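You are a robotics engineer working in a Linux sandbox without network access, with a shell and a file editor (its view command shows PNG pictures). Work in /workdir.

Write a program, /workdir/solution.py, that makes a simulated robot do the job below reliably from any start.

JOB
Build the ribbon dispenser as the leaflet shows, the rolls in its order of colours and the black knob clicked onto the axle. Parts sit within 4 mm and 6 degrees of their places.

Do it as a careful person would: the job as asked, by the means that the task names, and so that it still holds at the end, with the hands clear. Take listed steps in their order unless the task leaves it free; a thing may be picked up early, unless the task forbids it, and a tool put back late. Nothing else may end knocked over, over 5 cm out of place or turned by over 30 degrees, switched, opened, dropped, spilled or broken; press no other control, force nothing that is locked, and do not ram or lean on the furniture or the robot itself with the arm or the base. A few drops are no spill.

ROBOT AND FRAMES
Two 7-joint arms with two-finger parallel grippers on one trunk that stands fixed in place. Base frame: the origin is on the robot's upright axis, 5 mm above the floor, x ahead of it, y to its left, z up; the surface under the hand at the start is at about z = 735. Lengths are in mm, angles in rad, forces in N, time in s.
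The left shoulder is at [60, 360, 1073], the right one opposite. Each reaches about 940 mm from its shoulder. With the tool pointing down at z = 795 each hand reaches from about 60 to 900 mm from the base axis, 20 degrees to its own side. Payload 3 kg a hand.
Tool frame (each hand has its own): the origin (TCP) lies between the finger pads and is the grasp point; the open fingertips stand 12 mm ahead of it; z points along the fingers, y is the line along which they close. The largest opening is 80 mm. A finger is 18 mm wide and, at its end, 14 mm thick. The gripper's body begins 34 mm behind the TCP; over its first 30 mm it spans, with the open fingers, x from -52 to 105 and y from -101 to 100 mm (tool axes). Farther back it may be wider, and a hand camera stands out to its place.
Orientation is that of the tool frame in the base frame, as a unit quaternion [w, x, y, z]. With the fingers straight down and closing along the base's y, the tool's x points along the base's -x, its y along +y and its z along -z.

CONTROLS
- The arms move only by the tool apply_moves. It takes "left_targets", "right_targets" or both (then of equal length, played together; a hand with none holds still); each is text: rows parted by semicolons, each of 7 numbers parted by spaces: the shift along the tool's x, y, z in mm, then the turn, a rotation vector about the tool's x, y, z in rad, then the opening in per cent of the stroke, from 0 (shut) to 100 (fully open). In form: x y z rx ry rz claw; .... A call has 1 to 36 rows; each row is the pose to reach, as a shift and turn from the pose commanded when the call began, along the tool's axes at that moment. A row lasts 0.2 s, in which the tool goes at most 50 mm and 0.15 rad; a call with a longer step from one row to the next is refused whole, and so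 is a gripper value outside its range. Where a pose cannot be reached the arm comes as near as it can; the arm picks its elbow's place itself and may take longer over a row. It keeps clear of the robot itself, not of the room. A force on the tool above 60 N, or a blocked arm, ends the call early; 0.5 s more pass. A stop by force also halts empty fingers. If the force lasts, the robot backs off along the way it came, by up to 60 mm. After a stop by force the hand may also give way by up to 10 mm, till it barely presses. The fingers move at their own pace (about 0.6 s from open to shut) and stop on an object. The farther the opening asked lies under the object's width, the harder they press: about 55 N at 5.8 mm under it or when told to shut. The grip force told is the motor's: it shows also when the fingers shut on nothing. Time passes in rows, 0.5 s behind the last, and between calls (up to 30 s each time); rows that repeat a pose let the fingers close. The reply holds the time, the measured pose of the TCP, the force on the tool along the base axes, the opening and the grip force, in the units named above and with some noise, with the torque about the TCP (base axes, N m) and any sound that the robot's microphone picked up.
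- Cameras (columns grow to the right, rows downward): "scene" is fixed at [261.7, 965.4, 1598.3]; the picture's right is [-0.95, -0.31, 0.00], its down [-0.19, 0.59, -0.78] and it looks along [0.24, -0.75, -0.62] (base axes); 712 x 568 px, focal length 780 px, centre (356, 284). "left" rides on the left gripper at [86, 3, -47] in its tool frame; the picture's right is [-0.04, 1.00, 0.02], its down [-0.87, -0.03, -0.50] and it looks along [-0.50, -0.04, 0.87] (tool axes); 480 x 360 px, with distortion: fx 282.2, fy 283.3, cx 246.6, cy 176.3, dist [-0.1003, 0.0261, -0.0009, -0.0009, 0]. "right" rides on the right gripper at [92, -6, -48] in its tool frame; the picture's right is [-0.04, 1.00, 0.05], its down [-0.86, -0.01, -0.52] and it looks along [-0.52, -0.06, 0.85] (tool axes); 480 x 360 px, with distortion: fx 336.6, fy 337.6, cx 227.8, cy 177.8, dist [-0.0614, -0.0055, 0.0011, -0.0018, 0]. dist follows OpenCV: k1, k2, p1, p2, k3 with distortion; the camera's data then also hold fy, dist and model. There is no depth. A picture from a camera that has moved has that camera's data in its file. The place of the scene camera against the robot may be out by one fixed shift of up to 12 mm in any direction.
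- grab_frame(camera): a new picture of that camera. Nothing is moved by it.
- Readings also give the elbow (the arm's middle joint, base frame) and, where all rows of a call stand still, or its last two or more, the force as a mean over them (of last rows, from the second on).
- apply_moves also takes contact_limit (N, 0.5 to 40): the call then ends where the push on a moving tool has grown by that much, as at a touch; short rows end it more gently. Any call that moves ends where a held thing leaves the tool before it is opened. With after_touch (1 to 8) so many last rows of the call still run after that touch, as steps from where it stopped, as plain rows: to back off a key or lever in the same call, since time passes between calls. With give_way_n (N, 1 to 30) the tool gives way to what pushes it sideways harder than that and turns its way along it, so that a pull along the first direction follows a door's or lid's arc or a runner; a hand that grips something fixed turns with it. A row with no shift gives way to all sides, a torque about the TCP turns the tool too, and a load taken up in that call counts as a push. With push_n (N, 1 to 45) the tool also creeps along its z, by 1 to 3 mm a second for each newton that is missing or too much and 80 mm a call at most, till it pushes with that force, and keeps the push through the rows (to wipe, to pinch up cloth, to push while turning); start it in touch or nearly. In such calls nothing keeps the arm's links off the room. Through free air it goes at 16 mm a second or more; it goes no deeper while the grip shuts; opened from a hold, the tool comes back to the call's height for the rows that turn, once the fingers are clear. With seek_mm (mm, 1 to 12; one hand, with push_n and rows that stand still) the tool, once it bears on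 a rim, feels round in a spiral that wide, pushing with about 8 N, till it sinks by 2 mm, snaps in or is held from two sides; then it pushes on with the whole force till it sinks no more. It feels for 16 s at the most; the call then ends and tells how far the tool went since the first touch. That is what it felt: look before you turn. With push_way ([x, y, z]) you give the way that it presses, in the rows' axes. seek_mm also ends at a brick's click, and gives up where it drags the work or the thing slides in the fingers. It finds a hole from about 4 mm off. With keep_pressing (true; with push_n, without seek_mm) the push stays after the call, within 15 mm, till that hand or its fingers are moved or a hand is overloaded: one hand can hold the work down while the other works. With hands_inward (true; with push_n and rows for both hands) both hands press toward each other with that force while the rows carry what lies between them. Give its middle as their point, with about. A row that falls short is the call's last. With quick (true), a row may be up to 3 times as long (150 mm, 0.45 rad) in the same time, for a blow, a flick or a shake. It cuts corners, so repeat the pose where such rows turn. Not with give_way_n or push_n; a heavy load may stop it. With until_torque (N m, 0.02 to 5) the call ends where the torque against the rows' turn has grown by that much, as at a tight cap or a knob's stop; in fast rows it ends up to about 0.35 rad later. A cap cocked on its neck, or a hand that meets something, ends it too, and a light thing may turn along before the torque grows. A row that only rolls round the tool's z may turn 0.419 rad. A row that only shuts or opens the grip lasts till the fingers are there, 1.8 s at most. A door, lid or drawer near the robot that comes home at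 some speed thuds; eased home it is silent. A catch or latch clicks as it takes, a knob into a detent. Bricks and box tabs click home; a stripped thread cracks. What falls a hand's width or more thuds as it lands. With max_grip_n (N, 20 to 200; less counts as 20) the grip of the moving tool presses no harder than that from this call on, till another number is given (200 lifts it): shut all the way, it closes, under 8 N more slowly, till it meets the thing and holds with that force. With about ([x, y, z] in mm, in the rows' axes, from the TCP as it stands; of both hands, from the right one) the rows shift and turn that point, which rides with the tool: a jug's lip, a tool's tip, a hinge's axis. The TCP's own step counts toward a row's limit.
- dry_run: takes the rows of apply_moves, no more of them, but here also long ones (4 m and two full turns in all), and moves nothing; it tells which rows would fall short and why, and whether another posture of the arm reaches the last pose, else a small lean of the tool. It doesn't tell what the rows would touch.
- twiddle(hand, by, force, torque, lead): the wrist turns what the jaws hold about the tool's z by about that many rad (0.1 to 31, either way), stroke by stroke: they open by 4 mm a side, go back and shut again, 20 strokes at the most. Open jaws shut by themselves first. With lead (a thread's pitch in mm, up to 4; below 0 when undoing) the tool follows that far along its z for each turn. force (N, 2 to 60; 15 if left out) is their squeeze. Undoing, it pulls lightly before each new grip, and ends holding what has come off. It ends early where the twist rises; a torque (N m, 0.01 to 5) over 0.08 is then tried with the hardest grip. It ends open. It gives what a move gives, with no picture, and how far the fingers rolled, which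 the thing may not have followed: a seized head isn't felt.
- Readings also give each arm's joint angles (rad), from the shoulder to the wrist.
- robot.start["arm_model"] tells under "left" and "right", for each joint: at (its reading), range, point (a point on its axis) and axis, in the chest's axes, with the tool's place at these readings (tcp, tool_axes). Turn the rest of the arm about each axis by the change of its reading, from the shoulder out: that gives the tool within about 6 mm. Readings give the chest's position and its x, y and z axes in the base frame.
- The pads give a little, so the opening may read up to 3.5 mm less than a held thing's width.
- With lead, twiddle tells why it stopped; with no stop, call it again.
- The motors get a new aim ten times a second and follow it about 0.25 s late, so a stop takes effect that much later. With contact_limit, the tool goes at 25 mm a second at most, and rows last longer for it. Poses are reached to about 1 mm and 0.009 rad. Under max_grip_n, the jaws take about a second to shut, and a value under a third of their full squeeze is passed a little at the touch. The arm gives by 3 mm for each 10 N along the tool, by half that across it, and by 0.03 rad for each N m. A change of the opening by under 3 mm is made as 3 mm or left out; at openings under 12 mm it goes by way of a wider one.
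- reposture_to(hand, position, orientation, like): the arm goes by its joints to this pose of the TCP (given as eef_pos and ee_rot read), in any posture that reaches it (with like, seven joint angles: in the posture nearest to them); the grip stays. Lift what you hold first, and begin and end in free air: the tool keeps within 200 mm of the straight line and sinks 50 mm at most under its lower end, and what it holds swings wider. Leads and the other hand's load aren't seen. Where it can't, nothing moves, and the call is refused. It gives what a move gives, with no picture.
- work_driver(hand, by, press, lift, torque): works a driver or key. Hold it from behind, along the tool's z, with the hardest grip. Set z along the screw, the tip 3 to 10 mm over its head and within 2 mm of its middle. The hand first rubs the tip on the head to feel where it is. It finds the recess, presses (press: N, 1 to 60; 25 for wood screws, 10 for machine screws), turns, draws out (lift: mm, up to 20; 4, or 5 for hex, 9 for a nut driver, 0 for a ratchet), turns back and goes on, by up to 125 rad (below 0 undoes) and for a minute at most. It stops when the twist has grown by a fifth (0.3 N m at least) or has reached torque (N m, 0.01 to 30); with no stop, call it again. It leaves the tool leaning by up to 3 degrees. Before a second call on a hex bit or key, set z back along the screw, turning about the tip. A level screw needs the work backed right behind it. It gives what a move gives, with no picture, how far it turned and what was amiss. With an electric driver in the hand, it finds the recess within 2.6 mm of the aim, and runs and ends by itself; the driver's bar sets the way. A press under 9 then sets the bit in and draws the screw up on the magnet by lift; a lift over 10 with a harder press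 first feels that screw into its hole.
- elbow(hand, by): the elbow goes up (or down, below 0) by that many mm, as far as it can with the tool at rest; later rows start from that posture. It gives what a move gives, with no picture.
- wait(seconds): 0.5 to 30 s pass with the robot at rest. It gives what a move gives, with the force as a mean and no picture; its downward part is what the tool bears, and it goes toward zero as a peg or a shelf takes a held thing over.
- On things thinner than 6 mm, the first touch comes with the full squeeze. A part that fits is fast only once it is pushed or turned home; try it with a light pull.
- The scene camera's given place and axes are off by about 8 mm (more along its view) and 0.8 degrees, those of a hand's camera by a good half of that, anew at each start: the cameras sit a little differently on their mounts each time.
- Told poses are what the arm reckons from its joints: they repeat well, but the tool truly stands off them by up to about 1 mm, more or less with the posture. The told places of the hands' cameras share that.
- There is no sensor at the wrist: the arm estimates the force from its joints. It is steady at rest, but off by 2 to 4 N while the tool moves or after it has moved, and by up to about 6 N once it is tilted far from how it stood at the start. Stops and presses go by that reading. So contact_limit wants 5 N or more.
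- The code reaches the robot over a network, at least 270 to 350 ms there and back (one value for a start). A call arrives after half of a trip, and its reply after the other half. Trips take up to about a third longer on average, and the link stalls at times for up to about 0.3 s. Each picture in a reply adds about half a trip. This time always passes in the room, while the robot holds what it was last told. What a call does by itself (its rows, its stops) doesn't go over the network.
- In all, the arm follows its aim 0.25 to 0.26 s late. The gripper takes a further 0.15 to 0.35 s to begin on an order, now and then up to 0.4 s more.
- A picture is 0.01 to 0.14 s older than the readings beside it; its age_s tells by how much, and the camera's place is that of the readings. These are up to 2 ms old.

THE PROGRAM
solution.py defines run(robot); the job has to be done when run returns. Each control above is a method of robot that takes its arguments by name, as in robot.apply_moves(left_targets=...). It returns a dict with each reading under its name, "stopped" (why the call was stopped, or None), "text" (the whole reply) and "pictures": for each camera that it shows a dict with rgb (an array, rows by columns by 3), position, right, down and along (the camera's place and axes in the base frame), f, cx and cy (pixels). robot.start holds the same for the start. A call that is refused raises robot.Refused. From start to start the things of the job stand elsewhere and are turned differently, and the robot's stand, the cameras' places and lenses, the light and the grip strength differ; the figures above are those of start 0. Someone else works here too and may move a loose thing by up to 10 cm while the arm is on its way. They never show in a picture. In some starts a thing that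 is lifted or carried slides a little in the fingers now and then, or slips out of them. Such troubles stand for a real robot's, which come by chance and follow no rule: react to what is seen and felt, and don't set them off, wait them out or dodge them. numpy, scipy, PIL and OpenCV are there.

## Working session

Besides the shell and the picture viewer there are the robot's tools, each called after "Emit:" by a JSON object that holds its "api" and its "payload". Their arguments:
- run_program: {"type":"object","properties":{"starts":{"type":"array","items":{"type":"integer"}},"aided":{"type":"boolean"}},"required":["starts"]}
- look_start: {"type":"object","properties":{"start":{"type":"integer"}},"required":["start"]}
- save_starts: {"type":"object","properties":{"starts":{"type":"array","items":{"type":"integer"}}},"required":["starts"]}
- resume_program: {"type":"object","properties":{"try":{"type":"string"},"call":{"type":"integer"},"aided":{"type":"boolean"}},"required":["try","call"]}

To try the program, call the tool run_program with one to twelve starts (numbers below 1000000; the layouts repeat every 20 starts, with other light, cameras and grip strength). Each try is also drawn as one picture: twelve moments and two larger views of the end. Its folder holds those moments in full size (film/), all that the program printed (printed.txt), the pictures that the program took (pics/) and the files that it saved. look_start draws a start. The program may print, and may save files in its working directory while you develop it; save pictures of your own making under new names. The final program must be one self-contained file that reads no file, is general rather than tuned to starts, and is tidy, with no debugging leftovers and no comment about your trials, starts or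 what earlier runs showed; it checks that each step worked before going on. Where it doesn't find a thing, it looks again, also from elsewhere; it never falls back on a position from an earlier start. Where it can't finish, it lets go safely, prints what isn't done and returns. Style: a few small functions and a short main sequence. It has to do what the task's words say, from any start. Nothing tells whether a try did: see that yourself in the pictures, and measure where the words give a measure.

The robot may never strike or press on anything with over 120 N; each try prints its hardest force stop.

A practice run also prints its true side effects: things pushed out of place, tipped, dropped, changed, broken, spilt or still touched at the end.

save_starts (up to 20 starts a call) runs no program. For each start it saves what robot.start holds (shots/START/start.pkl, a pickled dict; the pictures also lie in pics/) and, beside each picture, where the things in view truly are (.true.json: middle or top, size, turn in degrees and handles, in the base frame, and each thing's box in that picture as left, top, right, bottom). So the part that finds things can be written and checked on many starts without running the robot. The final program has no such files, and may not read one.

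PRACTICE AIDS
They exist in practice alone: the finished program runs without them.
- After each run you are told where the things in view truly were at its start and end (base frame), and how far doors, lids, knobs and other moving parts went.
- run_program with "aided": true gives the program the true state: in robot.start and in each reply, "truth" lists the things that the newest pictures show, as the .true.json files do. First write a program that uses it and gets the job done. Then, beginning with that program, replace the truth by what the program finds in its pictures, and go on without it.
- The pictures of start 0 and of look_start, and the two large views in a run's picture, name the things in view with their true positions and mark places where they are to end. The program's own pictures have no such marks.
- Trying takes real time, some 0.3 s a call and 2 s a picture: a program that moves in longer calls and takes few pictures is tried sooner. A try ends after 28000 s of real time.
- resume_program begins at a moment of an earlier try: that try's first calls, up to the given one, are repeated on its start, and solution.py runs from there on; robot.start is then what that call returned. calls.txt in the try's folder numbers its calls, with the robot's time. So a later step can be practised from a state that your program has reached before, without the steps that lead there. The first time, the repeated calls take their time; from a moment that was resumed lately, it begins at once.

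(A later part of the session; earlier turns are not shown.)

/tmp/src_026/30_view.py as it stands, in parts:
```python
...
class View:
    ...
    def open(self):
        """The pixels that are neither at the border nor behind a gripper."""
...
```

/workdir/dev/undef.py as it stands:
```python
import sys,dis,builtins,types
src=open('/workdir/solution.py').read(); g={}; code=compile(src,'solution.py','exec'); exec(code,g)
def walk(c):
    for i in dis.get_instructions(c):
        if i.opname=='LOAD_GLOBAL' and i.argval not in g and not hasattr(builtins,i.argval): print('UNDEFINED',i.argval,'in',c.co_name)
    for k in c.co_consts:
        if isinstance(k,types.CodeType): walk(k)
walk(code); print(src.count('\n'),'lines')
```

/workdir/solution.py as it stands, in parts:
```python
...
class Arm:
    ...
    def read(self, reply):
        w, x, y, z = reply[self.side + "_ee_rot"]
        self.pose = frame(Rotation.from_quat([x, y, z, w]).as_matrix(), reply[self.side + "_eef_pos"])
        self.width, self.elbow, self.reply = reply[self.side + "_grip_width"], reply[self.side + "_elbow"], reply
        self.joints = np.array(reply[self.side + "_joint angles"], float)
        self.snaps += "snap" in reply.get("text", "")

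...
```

```bash
cd /workdir && cp /tmp/src_051/40_parts.py src/ && dev/final.sh && cat src/20_shape.py src/25_kit.py src/30_view.py
```

```text
2069 lines
2069 solution.py
# ---------------------------------------------------------------- shapes

EDGE_STEP = 2.0
WOOD, PLAIN, BLACK, STEEL, RIBBON = range(5)
END, SIDE = (1, 0), (0, 1)


class Solid:
    """A convex piece: its corners, its face planes, and rows for points along its edges.

    An edge row holds a point, the edge's direction, the normals of the two faces that meet
    there, a radius and a material. With a radius it stands for the side line of a cylinder.
    """

    def __init__(self, corners, edges=None, material=WOOD):
        self.corners = np.array(corners, float)
        hull = ConvexHull(self.corners)
        self.planes = np.unique(hull.equations.round(4), axis=0)
        edges = np.reshape(list(self.creases(hull)) if edges is None else edges, (-1, 13))
        self.edges = np.c_[edges, np.full(len(edges), material)]

    def creases(self, hull):
        normals = hull.equations[:, :3]
        for i, neighbours in enumerate(hull.neighbors):
            for j in neighbours:
                if i < j and normals[i] @ normals[j] < 0.85:
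                    a, b = self.corners[np.intersect1d(hull.simplices[i], hull.simplices[j])]
                    for point in spaced(a, b):
                        yield np.r_[point, unit(b - a), normals[i], normals[j], 0]


def spaced(a, b, most=200):
    return np.linspace(a, b, min(round(np.linalg.norm(b - a) / EDGE_STEP), most) + 1)[1:-1]


def box(xs, ys, zs):
    return Solid(list(itertools.product(xs, ys, zs)))


def rim(centre, radius, facing, faces=(END, SIDE)):
    """Edge rows of a circle; the normals of its two faces are given along the axis and outward."""
    across = np.roll(facing, 1)
    rows = []
    for angle in np.linspace(0, 2 * np.pi, int(np.clip(3 * radius, 16, 48)), endpoint=False):
        out = np.cos(angle) * across + np.sin(angle) * np.cross(facing, across)
        normals = unit(np.array(faces) @ [facing, out])
        rows.append(np.r_[centre + radius * out, np.cross(facing, out), normals.ravel(), 0])
    return rows


def cylinder(axis, start, end, radius, tapers=((0, 0), (0, 0)), material=WOOD):
    """A cylinder on one of the axes; each taper is a length and the radius that it takes off."""
    corners, edges, full = [], [], []
    for at, way, (length, less) in zip((start, end), (-1, 1), tapers):
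        full.append(axis * (at - way * length))
        slope = (less, length) if less and material != WOOD else SIDE
        shoulder = rim(full[-1], radius, axis * way, (slope, SIDE))
        edges += rim(axis * at, radius - less, axis * way, (END, slope)) + shoulder * (slope != SIDE)
        corners += shoulder
    sides = [np.r_[point, axis, axis, -axis, side * radius] for side in (-1, 1) for point in spaced(*full, 18)]
    return Solid([row[:3] for row in corners + edges], edges + sides, material)


def bore(centre, axis, half_length, radius):
    return [row for way in (-1, 1) for row in rim(centre + way * half_length * axis, radius, way * axis, (END, END))]


def spots(xs, ys, zs, normal, material):
    """Rows for points on a surface: where, which way it faces, and what it should look like."""
    return [np.r_[point, normal, material] for point in itertools.product(xs, ys, zs)]


class Shape:
    """Solids joined into one rigid part, with the holes and coloured spots by which it is known."""

    def __init__(self, solids, holes=(), patches=()):
        self.planes = [solid.planes for solid in solids]
        self.corners = np.vstack([solid.corners for solid in solids])
        self.breaks = np.cumsum([len(solid.corners) for solid in solids])
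        self.spots = np.reshape(patches, (-1, 7))
        edges = np.vstack([solid.edges for solid in solids])
        point, one, other = edges[:, :3], 0.2 * edges[:, 6:9], 0.2 * edges[:, 9:12]
        joined = np.any([self.depth(point + a - 0.5 * b) > 0 for a, b in ((one, other), (other, one))], axis=0)
        self.edges = np.vstack([edges[~joined | (edges[:, 12] != 0)], *[np.r_[row, WOOD] for row in holes]])
        self.clarity = 1 - 0.35 * np.mean(np.isin(self.edges[:, 13], (STEEL, PLAIN)))

    def scaled(self, factor):
        new = copy.copy(self)
        new.planes = [planes * [1, 1, 1, factor] for planes in self.planes]
        new.corners, new.edges, new.spots = self.corners * factor, self.edges.copy(), self.spots.copy()
        new.edges[:, [0, 1, 2, 12]] *= factor
        new.spots[:, :3] *= factor
        return new

    def samples(self, count):
        return np.float32(self.edges[np.linspace(0, len(self.edges) - 1, count).astype(int)])

    def depth(self, points):
        """How deep points lie inside the shape; below 0 outside."""
        return np.max([-(points @ planes[:, :3].T + planes[:, 3]).max(-1) for planes in self.planes], axis=0)

    def hides(self, eye, points):
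        """Which points the shape hides from an eye."""
        hidden = np.zeros(len(points), bool)
        for planes in self.planes:
            slope = (points - eye) @ planes[:, :3].T + 1e-9
            crossing = -(planes[:, :3] @ eye + planes[:, 3] + 0.2) / slope
            enter = np.where(slope < 0, crossing, 0).max(1, initial=0)
            hidden |= enter < np.where(slope > 0, crossing, 1).min(1, initial=1)
        return hidden


def outline(edges, eye):
    """Where edge rows lie as seen from an eye (or a stack of eyes), and which show; creases do in wood only."""
    point, along, radius = edges[:, :3], edges[:, 3:6], edges[:, 12:13]
    one, other = (eye @ normal.T - (point * normal).sum(1) for normal in (edges[:, 6:9], edges[:, 9:12]))
    if radius.any():
        out = eye[..., None, :] - point - along * one[..., None]
        ratio = radius / np.sqrt(np.einsum("...i,...i", out, out)[..., None] + 1e-6)
        point = point + ratio * (out * ratio + np.cross(along, out) * np.sqrt(np.maximum(1 - ratio ** 2, 0)))
    return point, (np.maximum(one, other) >= 0) & ((edges[:, 13] == WOOD) | (one * other <= 0))


class Body:
    """A shape at a pose; with a holder (an arm or another body) it moves along with that."""

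    def __init__(self, shape, pose=SAME, holder=None):
        self.shape, self.holder = shape, holder
        self.pose, self.support, self.score = pose, 0, 0

    @property
    def pose(self):
        return self.holder.pose @ self.offset if self.holder else self.offset

    @pose.setter
    def pose(self, pose):
        self.offset = inv(self.holder.pose) @ pose if self.holder else pose

    @property
    def held(self):
        return isinstance(self.holder, Arm)

    @property
    def corners(self):
        return carry(self.pose, self.shape.corners)

    def pass_to(self, holder):
        pose, self.holder = self.pose, holder
        self.pose = pose

    def depth(self, points):
        return self.shape.depth(carry(inv(self.pose), points))

    def hides(self, eye, points):
        back = inv(self.pose)
        return self.shape.hides(carry(back, eye), carry(back, points))


# ---------------------------------------------------------------- the kit, in mm at its nominal size
# In the dispenser's frame x runs along the axle toward its head, the lettered front is at -y.

HUES = {"red": 0, "orange": 25, "yellow": 48, "green": 138, "blue": 222, "purple": 267}
PITCH, SLOT_X, AXLE_Z, FLOOR_Z, BOARD_Z, CHEEK_HEIGHT = 26.07, 85.8, 36.2, 9.0, 5.4, 72.0
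SHEET = shift(y=-96, z=4.7) @ turn(X, 61.2)
BOTH = (-1, 1)
FINGERTIP = 12.0


def cradle(y, z):
    """The two sloped rails and the pointed dividers that hold a row of rolls."""
    half = 3 * PITCH
    slope = ((8.6, 0), (21.4, 13.4), (29.9, 13.4), (29.9, 0))
    blade = ((-1.95, 0), (1.95, 0), (-1.95, 17), (1.95, 17), (0, 20.8))
    rails = [Solid([(e * (half + 1.9), y + side * a, z + b) for e in BOTH for a, b in slope]) for side in BOTH]
    return rails + [Solid([(x + a, y + e * 17.1, z + b) for e in BOTH for a, b in blade])
                    for x in np.linspace(-half, half, 7)]


def base_shape():
    solids = [box((-110, 110), (-56, 40), (0, FLOOR_Z))] + cradle(0, FLOOR_Z)
    for e in BOTH:
        solids.append(box((e * 91.3, e * 99.4), (-35.8, 35.8), (FLOOR_Z, 21.1)))
        solids += [box((e * 80.5, e * 91.3), (side * 28.6, side * 35.8), (FLOOR_Z, 21.1)) for side in BOTH]
    return Shape(solids, (), spots((-100, -35, 35, 100), (-48, 30), [9], Z, WOOD)
                 + spots((-70, 0, 70), (-68, 54), [9], Z, PLAIN) + spots((-124, 124), (-30, 15), [9], Z, PLAIN))


def board_shape(fittings):
    lips = [box((-120, 120), (e * 136, e * 140.2), (BOARD_Z, 9.1)) for e in BOTH]
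    top = spots((-105, 105), (-120, 0, 120), [BOARD_Z], Z, WOOD)
    return Shape([box((-120, 120), (-140.2, 140.2), (0, BOARD_Z))] + lips + fittings, (),
                 top + spots((-140, 140), (-100, 100), [0], Z, PLAIN))


def roll_board_shape():
    return board_shape(cradle(60.2, BOARD_Z) + cradle(-55, BOARD_Z))


def parts_board_shape():
    fittings = []
    for e in BOTH:
        for x in (-49.8, 30.2):
            fittings += [box((x + e * 5.5, x + e * 14), (49, 121.5), (BOARD_Z, 17.5)),
                         box((x - 5.5, x + 5.5), (85.2 + e * 28.6, 85.2 + e * 36.2), (BOARD_Z, 17.5))]
        for ys, top in (((-115.5, -75.5), 13.7), ((-36, -4), 14.5), ((-31, -24.7), 19.6), ((-15.3, -9), 19.6)):
            fittings.append(box((e * 56, e * 64), ys, (BOARD_Z, top)))
    return board_shape(fittings)


def leaflet_shape():
    sheet = Solid(carry(SHEET, box((-210, 210), (0, 297), (-2, 0)).corners))
    prints = [(-148, 192, WOOD), (125, 53, WOOD), (180, 53, WOOD), (152, 72, WOOD), (45, 55, WOOD), (-164, 64, BLACK),
              (50, 25, PLAIN), (150, 25, PLAIN), (-150, 235, PLAIN), (50, 128, PLAIN), (150, 285, PLAIN)]
    return Shape([sheet], (), [np.r_[carry(SHEET, (u, v, 0)), SHEET[:3, 2], look] for u, v, look in prints])


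def cheek_shape():
    solids = [box((-4.9, 4.9), (-27.9, 27.9), (-36, 36)), cylinder(Z, 36, 47, 3, ((0, 0), (2.5, 1.3)))]
    faces = [row for e in BOTH for row in spots([e * 5], (-20, 20), (-15, 28), e * X, WOOD)]
    return Shape(solids, bore((AXLE_Z - FLOOR_Z - 36) * Z, X, 4.9, 4.75), faces + spots([0], (-20, 20), [36], Z, WOOD))


def roll_shape(colour):
    ring = [carry(turn(X, angle), Z) for angle in range(0, 360, 45)]
    ribbon = [np.r_[24 * out + 4 * e * X, out, RIBBON + colour] for out in ring for e in BOTH]
    faces = [np.r_[16 * out + 10 * e * X, e * X, RIBBON + colour] for out in ring[::2] for e in BOTH]
    flanges = [cylinder(X, x - 0.8, x + 0.8, 25, material=PLAIN) for x in (-9.1, 9.1)]
    return Shape([cylinder(X, -9, 9, 23.8)] + flanges, bore(0 * X, X, 10, 8.9), ribbon + faces)


def axle_shape():
    solids = [cylinder(X, -105, 90, 4, ((4, 2.2), (0, 0)), STEEL), cylinder(X, 90, 105, 11, ((0, 0), (1.5, 1.5)))]
    return Shape(solids, (), spots(np.linspace(-98, 82, 9), [0], [0], 0 * Z, STEEL)
                 + spots((95, 100), (-5, 5), [0], 0 * Z, WOOD))


def knob_shape():
    solids = [cylinder(X, -8.5, 8.5, 10.8, ((2.7, 2.7), (0, 0)), BLACK)]
    return Shape(solids, rim(8.5 * X, 4.6, X, (END, END)), spots((-3, 3), (-4, 4), (-4, 4), 0 * Z, BLACK))


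def rail_shape():
    holes = [row for e in BOTH for row in bore(e * SLOT_X * X, Z, 5.9, 3.8)]
    return Shape([box((-100, 100), (-10.9, 10.9), (-5.9, 5.9))], holes,
                 spots((-95, -60, -20, 20, 60, 95), (-5, 5), [0], 0 * Z, WOOD))


@functools.lru_cache(maxsize=None)
def hand_shape(opening, margin=0):
    """The gripper in its tool frame: the fingers and, with a little to spare, body, wrist and camera."""
    inner, wide, thick, tip = opening / 2 - margin, 9.5 + margin, 14 + 2 * margin, FINGERTIP + margin
    end = list(itertools.product(((wide, -9), (wide, tip - 2.5), (wide - 3, tip)), (0, thick)))
    shank = ((7, -9), (thick, -9), (7, -36), (thick + 12, -28), (thick + 12, -36))
    solids = [box((-22, 22), (-105, 105), (-110, -32)), box((-56, -22), (-20, 20), (-88, -41)),
              box((-48, 48), (-48, 48), (-230, -105))]
    for e in BOTH:
        solids.append(Solid([(side * x, e * (inner + y), z) for side in BOTH for (x, z), y in end]))
        solids.append(Solid([(side * (wide + 1), e * (inner + y), z) for side in BOTH for y, z in shank]))
    if not margin:
        solids += [box((72, 110), (-22, 22), (-85, -46)), box((22, 72), (-8, 8), (-100, -70))]
    return Shape(solids)


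# ---------------------------------------------------------------- pictures

DIRECTIONS = 12


def ramp(value, low, high):
    return np.clip((value - low) / (high - low), 0, 1)


def blur(image, sigma):
    return cv2.GaussianBlur(image, (0, 0), sigma)


def direction_of(run):
    return np.rint(np.arctan2(run[..., 1], run[..., 0]) * (DIRECTIONS / np.pi)).astype(int) % DIRECTIONS


def hue_match(hue, name):
    return np.abs((hue - HUES[name] + 180) % 360 - 180)


def neutral_colour(rgb, earlier):
    """The colour in which this picture shows grey things; it is sought near that of the earlier pictures."""
    pixels = cv2.resize(rgb, (80, 60), interpolation=cv2.INTER_AREA).reshape(-1, 3) + 1.0
    pixels = pixels[pixels.sum(1) > 0.6 * np.percentile(pixels.sum(1), 95)]
    colour = np.median(earlier, axis=0) if earlier else np.full(3, 170.0)
    for limit in (0.12,) if earlier else (0.35, 0.15, 0.1):
        grey = pixels[np.ptp(np.log(pixels / colour), axis=1) < limit]
        colour = np.median(grey, axis=0) if len(grey) > 300 else colour
    return colour


def told_pose(picture):
    axes = np.transpose([picture["right"], picture["down"], picture["along"]])
    return frame(Rotation.from_matrix(axes).as_matrix(), picture["position"])


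class View:
    """One picture of a hand camera, with its lens and its pose."""

    def __init__(self, picture, camera, hands):
        self.told, self.camera, self.hands, self.sway = told_pose(picture), camera, hands, np.zeros(6)
        self.focal = (picture["f"], picture.get("fy", picture["f"]))
        self.centre = (picture["cx"], picture["cy"])
        self.distortion = [float(k) for k in picture.get("dist", [0] * 5)]
        camera.greys.append(neutral_colour(picture["rgb"], camera.greys))
        self.image = blur((picture["rgb"] / camera.greys[-1]).astype(np.float32), 0.7)
        self.size = np.array(self.image.shape[1::-1])
        self.explained = np.zeros((DIRECTIONS, *self.image.shape[:2]), bool)

    @property
    def pose(self):
        return self.told @ twist(self.camera.error) @ twist(self.sway)

    def lens(self, local):
        """Pixels of points given in the camera's frame."""
        depth = np.maximum(local[..., 2], 1)
        x, y = local[..., 0] / depth, local[..., 1] / depth
        k1, k2, p1, p2, k3 = self.distortion
        r = np.minimum(x * x + y * y, 1.8)
        gain = 1 + r * (k1 + r * (k2 + r * k3)) + np.clip(2 * (p1 * y + p2 * x), -0.1, 0.1)
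        return np.stack([(x * gain + p2 * r) * self.focal[0] + self.centre[0],
                         (y * gain + p1 * r) * self.focal[1] + self.centre[1]], axis=-1)

    def project(self, points):
        return self.lens(carry(inv(self.pose), points))

    def index(self, pixels):
        whole = np.clip(pixels + 0.5, 0, self.size - 1).astype(np.int32)
        return whole[..., 1], whole[..., 0]

    def shows(self, points):
        return self.usable[self.index(self.project(points))]

    def visible(self, body, others):
        """The edge points of a body that nothing hides, and their edge rows."""
        eye = self.pose[:3, 3]
        local, seen = outline(body.shape.edges, carry(inv(body.pose), eye))
        points = carry(body.pose, local)
        seen = seen & self.shows(points)
        for other in {body, *others, *self.hands[1:]}:
            seen[seen] = ~other.hides(eye, points[seen] + 2.5 * unit(eye - points[seen]) * (other is not body))
        return points[seen], body.shape.edges[seen]

    def explain(self, bodies):
        """Note which edges belong to known bodies, so that a search passes them over."""
        marks = np.zeros(self.explained.shape, np.uint8)
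        for body in bodies:
            points, edges = self.visible(body, bodies)
            pixels = self.project(points)
            run = self.project(points + edges[:, 3:6] @ body.pose[:3, :3].T) - pixels
            marks[((direction_of(run) + np.c_[-1:2]) % DIRECTIONS, *self.index(pixels))] = 1
        self.explained = np.array([cv2.dilate(layer, np.ones((3, 3))) > 0 for layer in marks])

    def usable(self):
        """The pixels that are neither at the border nor behind a gripper."""
        grid = np.mgrid[1.5:self.size[0]:4, 1.5:self.size[1]:4].T
        matrix = np.array([[self.focal[0], 0, self.centre[0]], [0, self.focal[1], self.centre[1]], [0, 0, 1]])
        flat = cv2.undistortPoints(grid.reshape(-1, 1, 2), matrix, np.array(self.distortion))[:, 0]
        far = carry(self.pose, 200 * np.c_[flat, np.ones(len(flat))])
        clear = ~self.hands[0].hides(self.pose[:3, 3], far).reshape(grid.shape[:2])
        return np.pad(clear[1:-1, 1:-1], 1).repeat(4, 0).repeat(4, 1)

    def contrast(self):
        """Brightness and two colour differences, against the brightness nearby."""
        mix = np.float32([[0.33, 0.34, 0.33], [1.2, 0, -1.2], [-0.6, 1.2, -0.6]])
        return self.image @ mix.T / np.sqrt(blur(self.image.mean(2), 8) + 0.05)[..., None]

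    def edge_maps(self):
        """How much each pixel looks like an edge of each direction, with wide and with narrow leeway."""
        dy, dx = np.gradient(blur(self.contrast, 0.7), axis=(0, 1))
        tensor = ((dx + 1j * dy) ** 2).sum(2)
        strength, angle = np.sqrt(np.abs(tensor)), np.angle(tensor) / 2
        strength = ramp(strength, 0.006, 0.04) * (strength / (cv2.dilate(strength, np.ones((3, 3))) + 1e-6)) ** 2
        maps = [np.float32(strength * np.sin(angle - k * np.pi / DIRECTIONS) ** 12) for k in range(DIRECTIONS)]
        return [np.float16([blur(cv2.dilate(m, np.ones((size, size))), size / 4) for m in maps]) for size in (7, 3)]

    def materials(self):
        """How much each pixel looks like wood, plain grey, black, steel and each ribbon."""
        hue, saturation, value = cv2.split(cv2.cvtColor(self.image + 0.02, cv2.COLOR_RGB2HSV))
        plain = ramp(saturation, 0.3, 0.15)
        maps = [ramp(saturation, 0.17, 0.33) * ramp(np.abs(hue - 31), 28, 17), plain * ramp(value, 0.25, 0.45),
                ramp(value, 0.6, 0.35) * ramp(saturation, 0.45, 0.28), ramp(saturation, 0.4, 0.15)]
        for name in HUES:
            leeway = {"red": 11.5, "orange": 9, "yellow": 9}.get(name, 20)
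            maps.append(ramp(hue_match(hue, name), 2 * leeway, leeway) * ramp(saturation * leeway ** 0.5, 1.5, 2.2))
        return np.float16(maps)

    def find_edges(self, pixels, along, outward, materials, reach):
        """For each pixel the offset to the likeliest edge across it, and how clear that edge is."""
        offsets = np.arange(-reach - 1, reach + 1.1, 0.5)
        grid = pixels[:, None] + offsets[:, None] * outward[:, None]
        profile = sum(cv2.remap(self.contrast, np.float32(grid + k * along[:, None]), None, cv2.INTER_CUBIC)
                      for k in (-1.5, 0, 1.5)) / 3
        change = profile[:, 2:] - profile[:, :-2]
        slope = np.linalg.norm(change, axis=2)
        change[materials == STEEL] = np.maximum(change[materials == STEEL], 0)
        for material, mix in ((STEEL, (0.6, 1, 0)), (BLACK, (1, 1, 0)), (PLAIN, (-1, 0.25, 0))):
            slope[materials == material] = np.maximum(change[materials == material] @ mix, 0)
        inner, offsets = slope[:, 1:-1], offsets[2:-2]
        peaks = (inner >= slope[:, :-2]) & (inner > slope[:, 2:])
        best = np.argmax(peaks * np.sqrt(inner) * np.exp(-(offsets / reach) ** 2), axis=1)
        rows = np.arange(len(best))
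        before, at, after = slope[rows, best], slope[rows, best + 1], slope[rows, best + 2]
        fine = 0.25 * (before - after) / np.minimum(before - 2 * at + after, -1e-9)
        glow = 0.45 * (materials == PLAIN)
        return offsets[best] + np.clip(fine, -0.5, 0.5) - glow, ramp(at, 0.008, 0.035) * peaks[rows, best]


class Camera:
    """What is known of one hand's camera: its told pose on the hand, the error of that, its colour cast."""

    def __init__(self, mount):
        self.mount, self.error, self.greys = mount, np.zeros(6), []
```

```bash
cd /workdir && cat src/35_fit.py; sed -n 14,150p src/50_arm.py; grep -n "log(\|checkpoint\|DBG\|truth\|open(" solution.py; grep -n "#" solution.py | grep -v "# -----"
```

```text
# ---------------------------------------------------------------- fitting shapes to pictures

# A leeway's columns are the shifts and turns, in a body's own axes, by which it may be off.
LOOSE = np.diag([10, 10, 10, 0.2, 0.2, 0.2])
LEVEL = np.diag([10, 10, 10, 1e-4, 1e-4, 0.2])
GROUNDED = np.diag([10, 10, 1e-3, 1e-4, 1e-4, 0.2])
MOUNT_ERROR = np.diag([4, 4, 7, 0.01, 0.01, 0.01])
SWAY = np.diag([0.3, 0.3, 0.3, 0.001, 0.001, 0.001])


def likeness(shape, poses, views, level, count):
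    """How well a shape matches the views at each of many poses, from 0 to 1."""
    edges, patches, materials = shape.samples(count), np.float32(shape.spots[:, :6]), shape.spots[:, 6].astype(int)
    kinds = np.float32(materials[:, None] == np.unique(materials))
    sums, colours = np.zeros((2, len(poses))), np.zeros((2, len(poses), kinds.shape[1]))
    for view in views:
        shown = np.flatnonzero(view.shows(poses[:, :3, 3]))
        for some in np.array_split(shown, len(shown) * count // 60000 + 1):
            local = np.float32(inv(view.pose) @ poses[some])
            axes, origin = np.ascontiguousarray(local[:, :3, :3].transpose(0, 2, 1)), local[:, None, :3, 3]
            eye = -(axes * origin).sum(2)
            points, facing = outline(edges, eye)
            points, along = points @ axes + origin, edges[:, 3:6] @ axes
            direction = direction_of(along[..., :2] * points[..., 2:] - points[..., :2] * along[..., 2:])
            at = view.index(view.lens(points))
            seen = facing & view.usable[at]
            fresh = np.float32(seen & ~view.explained[(direction, *at)])
            sums[:, some] += (view.edge_maps[level][(direction, *at)] * fresh).sum(1), (seen + fresh).sum(1) / 2
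            at = view.index(view.lens(patches[:, :3] @ axes + origin))
            slant = eye @ patches[:, 3:].T - 0.3 * np.outer(np.linalg.norm(eye, axis=1), patches[:, 3:].any(1))
            seen = (slant >= 0) & view.usable[at]
            colours[:, some] += (view.materials[(materials, *at)] * seen) @ kinds, seen @ kinds
    coloured = colours[0].sum(1) / (colours[1].sum(1) + 0.1 * len(patches))
    none_lacking = ramp((colours[0] + 1) / (colours[1] + 1), 0.1, 0.5).min(1)
    return sums[0] / (sums[1] + 0.2 * count) * coloured * none_lacking


def search(shape, seeds, views, leeway, ground):
    """The few poses, near any of the seeds and on the ground if one is given, at which a shape matches best."""
    random = np.random.default_rng(0)
    extent = np.ptp(shape.corners, axis=0)
    poses, scores = seeds, likeness(shape, seeds, views, 0, 40)
    for step, (keep, size) in enumerate(((400, 1), (150, 0.7), (60, 0.5), (30, 0.3), (15, 0.2), (8, 0.1))):
        parents = distinct(poses, scores, keep, extent.max())
        poses = np.repeat(parents, 5000 // (1 + step) // len(parents), axis=0)
        noise = random.normal(0, [0.6, 0.6, 0.6, 0.4, 0.4, 0.4], (len(poses), 6)) @ leeway.T
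        noise *= size * random.uniform(0.2, 1.5, (len(poses), 1))
        noise[::5, 0] *= max(1, extent[0] / 35)
        if ground:
            noise[::2, 3:] = poses[::2, 2, :3] * noise[::2, 5:]
            poses[::7, :2, :3] *= -1
        poses[:, :3, 3] += np.einsum("nij,nj->ni", poses[:, :3, :3], noise[:, :3])
        poses[:, :3, :3] = poses[:, :3, :3] @ Rotation.from_rotvec(noise[:, 3:]).as_matrix()
        poses = np.concatenate([parents, poses])
        poses[:, 2, 3] -= ground.misfit(poses, shape, 2 + 10 * size) if ground else 0
        scores = likeness(shape, poses, views, int(step > 1), 90 + 40 * step)
    return distinct(poses, scores, 4, extent.max())


def distinct(poses, scores, count, extent):
    """The best poses, leaving out those next to a better one and not taking too many from one place."""
    best = np.argsort(-scores)[:count * 20 + 2000]
    poses, scores, kept = poses[best], scores[best] + 1e-9, []
    while len(kept) < count and scores.any():
        kept.append(poses[np.argmax(scores)])
        turned, apart = np.linalg.norm(poses[:, :3, ::3] - kept[-1][:3, ::3], axis=1).T
        scores = scores * ((apart > 6) | (turned * extent > 12)) * np.exp(-1.2 / count * (apart < 25 + extent / 2))
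    return np.array(kept)


def sight(body, view, others, reach):
    """A body's visible edge points in a view: where, their pull per mm, their miss in pixels, their weight."""
    points, edges = view.visible(body, others)
    off_the_ground = (points[:, 2] > body.corners[:, 2].min() + 1.2) | (edges[:, 13] != WOOD) | body.held
    points, edges = points[off_the_ground], edges[off_the_ground]
    if not len(points):
        return points, points, np.zeros(0), np.zeros(0)
    pixels = view.project(points)
    per_mm = np.stack([view.project(points + 0.01 * axis) - pixels for axis in (X, Y, Z)], axis=2) / 0.01
    along = np.einsum("nij,nj->ni", per_mm, edges[:, 3:6] @ body.pose[:3, :3].T)
    outward = unit(along)[:, ::-1] * [1, -1]
    inside = view.project(carry(body.pose, edges[:, :3] - 0.5 * (edges[:, 6:9] + edges[:, 9:12])))
    outward *= np.where(((pixels - inside) * outward).sum(1, keepdims=True) < 0, -1, 1)
    miss, weight = view.find_edges(pixels, unit(along), outward, edges[:, 13], reach)
    return points, np.einsum("ni,nij->nj", outward, per_mm), miss, weight


def leverage(pose, points, pull):
    """How the points' pixels follow a small shift and turn of a frame, in its own axes."""
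    return np.c_[pull @ pose[:3, :3], np.cross(points - pose[:3, 3], pull) @ pose[:3, :3]]


def fit(leeways, views, others=(), reaches=(6, 4, 3, 2, 2), calibrate=False):
    """Move bodies, each within its leeway, until their edges lie on those in the views.

    Each view may sway a little. To calibrate, the cameras' errors and the bodies' size are found as
    well; the factor by which the size changed is returned.
    """
    cameras = list({view.camera: None for view in views}) if calibrate else []
    slots = {item: slice(6 * i, 6 * i + 6) for i, item in enumerate([*leeways, *views, *cameras])}
    state = np.concatenate([np.zeros(6 * len(leeways)), *[v.sway for v in views], *[c.error for c in cameras], [0]])
    starts = {body: (body.pose, body.shape) for body in leeways}
    spread = block_diag(*leeways.values(), *[SWAY] * len(views), *[MOUNT_ERROR] * len(cameras), 0.05)
    prior = inv(spread @ spread.T)
    for reach in reaches:
        sightings = []
        for view, body in itertools.product(views, leeways):
            points, pull, miss, weight = sight(body, view, {*others, *leeways} - {body}, reach)
            row = np.zeros((len(points), len(state)))
            row[:, slots[body]] = leverage(body.pose, points, pull)
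            row[:, slots[view]] = -leverage(view.pose, points, pull)
            if calibrate:
                row[:, slots[view.camera]] = row[:, slots[view]]
                row[:, -1] = (pull * (points - body.pose[:3, 3])).sum(1)
            sightings.append((row, miss, weight))
        state = state + robust_step(*map(np.concatenate, zip(*sightings)), prior, state, reach)
        for body, (pose, shape) in starts.items():
            body.pose, body.shape = pose @ twist(state[slots[body]]), shape.scaled(1 + state[-1])
        for view in views:
            view.sway = state[slots[view]]
        for camera in cameras:
            camera.error = state[slots[camera]]
    for body in leeways:
        body.support = support(body, views, {*others, *leeways} - {body})
    for view in views:
        view.sway = np.zeros(6)
    return 1 + state[-1]


def robust_step(rows, miss, weight, prior, state, reach):
    """A least-squares step that gives little heed to edges which lie far off the rest."""
    step = np.zeros(len(state))
    for scale in np.linspace(0.8, 0.3, 6) * reach:
        heed = weight / (1 + ((miss - rows @ step) / scale) ** 2) ** 2
        step = np.linalg.solve(rows.T @ (rows * heed[:, None]) + prior, rows.T @ (heed * miss) - prior @ state)
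    return step


def support(body, views, others):
    """The share of a body's visible edges that the views bear out."""
    _, pull, miss, weight = (np.concatenate(column) for column in zip(*[sight(body, v, others, 2.5) for v in views]))
    near = np.abs(miss) < np.maximum(1, 0.5 * np.linalg.norm(pull, axis=1))
    return np.sum(near * np.minimum(2 * weight, 1)) / (len(miss) + 5) / body.shape.clarity


def locate(body, seeds, views, leeway, others=(), ground=None):
    """Put a body at the pose, near any of the seeds, that the views bear out best; a long one is also tried shifted."""
    def trial(pose):
        body.pose = pose
        fit({body: leeway}, views, others, (4, 3, 2, 2))
        possible = not (ground and ground.misfit(body.pose[None], body.shape, 3.5)[0])
        return body.pose, body.support, likeness(body.shape, body.pose[None], views, 1, 300)[0] * possible

    def best(*trials):
        return max(trials, key=lambda tried: tried[1] * tried[2])

    found = best(*map(trial, search(body.shape, seeds, views, leeway, ground)))
    if np.ptp(body.shape.corners[:, 0]) > 100:
        shifted = found[0] @ np.array([shift(x) for x in range(-45, 46) if abs(x) > 2])
        found = best(found, *map(trial, distinct(shifted, likeness(body.shape, shifted, views, 1, 400), 2, 0)))
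    body.pose, body.support, body.score = found


def calibrate(body, views):
    """Find the cameras' errors from many views of one body; returns the body's change of size."""
    for view in views:
        alone = Body(body.shape)
        locate(alone, body.pose[None], [copy.copy(view)], LEVEL)
        if gap(alone.pose, body.pose)[1] < 10:
            view.sway = between(view.pose, body.pose @ inv(alone.pose) @ view.pose)
    return fit({body: LEVEL}, views, reaches=(4, 4, 3, 3, 2, 2), calibrate=True)


class NoWay(Trouble):
    """No move was found for a step."""


class Linkage:
    """An arm's joints. Told to move the tool, the arm turns them as little as it can."""

    weights = np.repeat([1, 300], 3)

    def __init__(self, model, chest):
        self.at, self.range = np.array(model["at"]), np.transpose(model["range"])
        self.points, self.axes = carry(chest, model["point"]), unit(model["axis"] @ chest[:3, :3].T)
        self.tool = chest @ frame(np.transpose(model["tool_axes"]), model["tcp"])

    def state(self, joints):
        """The tool's pose, the elbow's place, and how each joint shifts and turns the tool."""
        link, points, axes = SAME, [], []
        turns = Rotation.from_rotvec(self.axes * (joints - self.at)[:, None]).as_matrix()
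        for point, axis, turned in zip(self.points, self.axes, turns):
            link = link @ frame(turned, point - turned @ point)
            points.append(carry(link, point))
            axes.append(link[:3, :3] @ axis)
        tool = link @ self.tool
        effects = np.hstack([np.cross(axes, tool[:3, 3] - points) @ tool[:3, :3], axes @ tool[:3, :3]])
        return tool, points[3], effects * self.weights

    def swing(self, joints):
        """The motion of the joints that leaves the tool at rest."""
        return np.linalg.svd(self.state(joints)[2])[0][:, -1]

    def step(self, joints, effects, short):
        """Joint angles that make up for some of what the tool is short by; a joint at its end does not help."""
        for _ in range(2):
            step = effects @ np.linalg.solve(effects.T @ effects + 400 * np.eye(6), short)
            moved = np.clip(joints + step / max(1, 10 * np.abs(step).max()), *self.range)
            effects = effects * (moved != joints)[:, None]
        return moved

    def elbows(self, joints, poses):
        """The elbow's place at each of the poses that the tool goes through."""
        tool, elbow, effects = self.state(joints)
        for pose in poses:
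            for _ in range(30):
                short = between(tool, pose) * self.weights
                if np.linalg.norm(short) < 0.7:
                    break
                joints = self.step(joints, effects, short)
                tool, elbow, effects = self.state(joints)
            yield elbow


class Arm:
    def __init__(self, robot, side):
        self.robot, self.side, self.other = robot, side, None
        self.sign = 1 if side == "left" else -1
        chest = frame(np.transpose(robot.start["chest axes"]), robot.start["chest position"])
        self.linkage = Linkage(robot.start["arm_model"][side], chest)
        self.shoulder = self.linkage.points[1]
        self.home = shift(HOME_X, HOME_Y * self.sign, 1100) @ aimed(0, 5)
        self.porch = shift(140, -30 * self.sign) @ self.home
        self.posture = [-0.25 * self.sign, -0.6, 0.22 * self.sign, 2.55, 0.12 * self.sign, 1.3, -0.12 * self.sign]
        self.wall, self.missed, self.snaps = shift(y=620 * self.sign), [], 0
        self.read(robot.start)
        self.aim, self.opening = self.pose, STROKE
        self.camera = Camera(inv(self.pose) @ told_pose(robot.start["pictures"][side]))

    def read(self, reply):
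        w, x, y, z = reply[self.side + "_ee_rot"]
        self.pose = frame(Rotation.from_quat([x, y, z, w]).as_matrix(), reply[self.side + "_eef_pos"])
        self.width, self.elbow, self.reply = reply[self.side + "_grip_width"], reply[self.side + "_elbow"], reply
        self.joints = np.array(reply[self.side + "_joint angles"], float)
        self.snaps += "snap" in reply.get("text", "")

    @property
    def twisted(self):
        """Whether the upper arm has turned round or the wrist is bent backward."""
        return abs(self.joints[2]) > 1.3 or self.joints[5] < 0.1

    def hand(self, margin=0):
        return Body(hand_shape(round(self.width), margin), self.pose)

    def wrist(self, poses):
        """The wrist's place, its bearing from the shoulder, and its roll off the middle of its range."""
        across, closing, along, place = np.moveaxis(poses[..., :3, :], -1, 0)
        flange = place - 207 * along
        forearm = unit((flange - self.shoulder) * [1, 1, 0]) - 0.45 * Z
        offset = unit(np.cross(along, np.cross(forearm, along)))
        roll = np.degrees(np.arctan2(-(offset * closing).sum(-1), -(offset * across).sum(-1))) + 45 * self.sign
        return flange - 88 * offset, heading(forearm), (roll + 180) % 360 - 180

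    def underside(self, poses):
        """The lowest point of the wrist's housing, which dips as the axis of its joint tilts."""
        place = self.wrist(poses)[0]
        axis = unit(np.cross(poses[..., :3, 2], place - poses[..., :3, 3]))
        return place - (72 + 75 * np.abs(axis[..., 2:])) * Z

    def room(self, points):
        """How far points are from the wall on this arm's side."""
        return -self.sign * carry(inv(self.wall), points)[..., 1]

    def cramp(self, poses, reach):
        """How nearly the wrist is folded back to its end, and how far the elbow swings out, at a reach to the wrist."""
        along, ahead, distance = poses[..., :3, 2], unit(reach * [1, 1, 0]), np.linalg.norm(reach, axis=-1)
        slope = np.arcsin(-reach[..., 2] / distance) + np.arccos(np.minimum(distance / 786 + 60.6 / distance, 1))
        fold = slope - np.arctan2(-along[..., 2], (along * ahead).sum(-1))
        inward = self.sign * np.cross(along, ahead)[..., 2]
        swing = (55 + 400 * np.clip(inward, 0, 0.35)) * ramp(distance, 380, 320)
        return ramp(fold, 0.15, 0.4) * ramp(np.abs(inward), 0.3, 0.15), swing

    def strain(self, poses):
        """How awkward poses are for this arm; infinite where they are out of its reach."""
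        place, _, roll = self.wrist(poses)
        reach = place - self.shoulder
        distance, (folded, swing) = np.linalg.norm(reach, axis=-1), self.cramp(poses, reach)
        strain = 3 * ramp(distance, 660, 718) + 3 * ramp(distance, 310, 235) + 3 * ramp(np.abs(roll), 100, 160)
        room, elbow_room = self.room(place), self.room(self.shoulder + 0.3 * reach) - swing
        strain += 2 * ramp(room - JOINT_BULGE, 75, 15) + 4 * ramp(elbow_room - JOINT_BULGE, 50, -30) + 20 * folded
        beyond = (distance > 718) | (distance < 235) | (np.abs(roll) > 160) | (room < JOINT_BULGE + 15)
        extremes = np.swapaxes(poses[..., :3, :] @ HAND_EXTREMES.T, -1, -2)
        at_other_home = (extremes[..., 0] < HOME_X + 115) & (self.sign * extremes[..., 1] < 150 - HOME_Y)
        beyond |= (at_other_home | (self.room(extremes) < 15)).any(-1)
        for missed in self.missed:
            beyond |= np.all(np.linalg.norm(poses - missed, axis=-2) < [0.15, 0.15, 0.15, 40], axis=-1)
        return np.where(beyond, np.inf, strain)

    def coordinates(self, pose):
        """Place, swing and spin of a pose; straight lines in these keep the wrist within its range."""
        axis = np.cross(-Z, pose[:3, 2])
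        swing = unit(axis) * np.arctan2(np.linalg.norm(axis), -pose[2, 2])
        spin = heading(Rotation.from_rotvec(-swing).apply(-pose[:3, 0]))
        _, bearing, roll = self.wrist(pose)
        spin += 360 * round((bearing + roll - 45 * self.sign - spin) / 360)
        return np.r_[pose[:3, 3], swing, spin]

    def way(self, targets, stride):
        """Poses, a row apart, that lead through the targets."""
        poses, stops = [], [self.coordinates(pose) for pose in (self.aim, *targets)]
369:        grey = pixels[np.ptp(np.log(pixels / colour), axis=1) < limit]
238:# In the dispenser's frame x runs along the axle toward its head, the lettered front is at -y.
504:# A leeway's columns are the shifts and turns, in a body's own axes, by which it may be off.
1404:# By how much a body may have moved: lying, along the room's axes; held, along the tool's.
1752:    if isinstance(part, Knob):  # the fingers hide too much of it
```

```bash
cd /workdir && wc -l solution.py && python3 -c "import ast;ast.parse(open('solution.py').read());print('ok')" && cp solution.py /tmp/final_052.py && cat dev/final.sh && ls runs | tail -8 && df -h /workdir | tail -1
```

```text
2069 solution.py
ok
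#!/bin/bash
cd /workdir; cat src/*.py | grep -vE '^\s*(log|checkpoint)\(' | python3 -c "import sys; print(sys.stdin.read().rstrip())" > solution.py; python3 dev/undef.py; wc -l solution.py; awk 'length>120{print FILENAME": "FNR": "length": "$0}' solution.py
050_start182
050_start185
050_start188
051_start160
051_start180
051_start186
051_start194
051_start196
/dev/vda        252G  8.0G   74G  10% /
```

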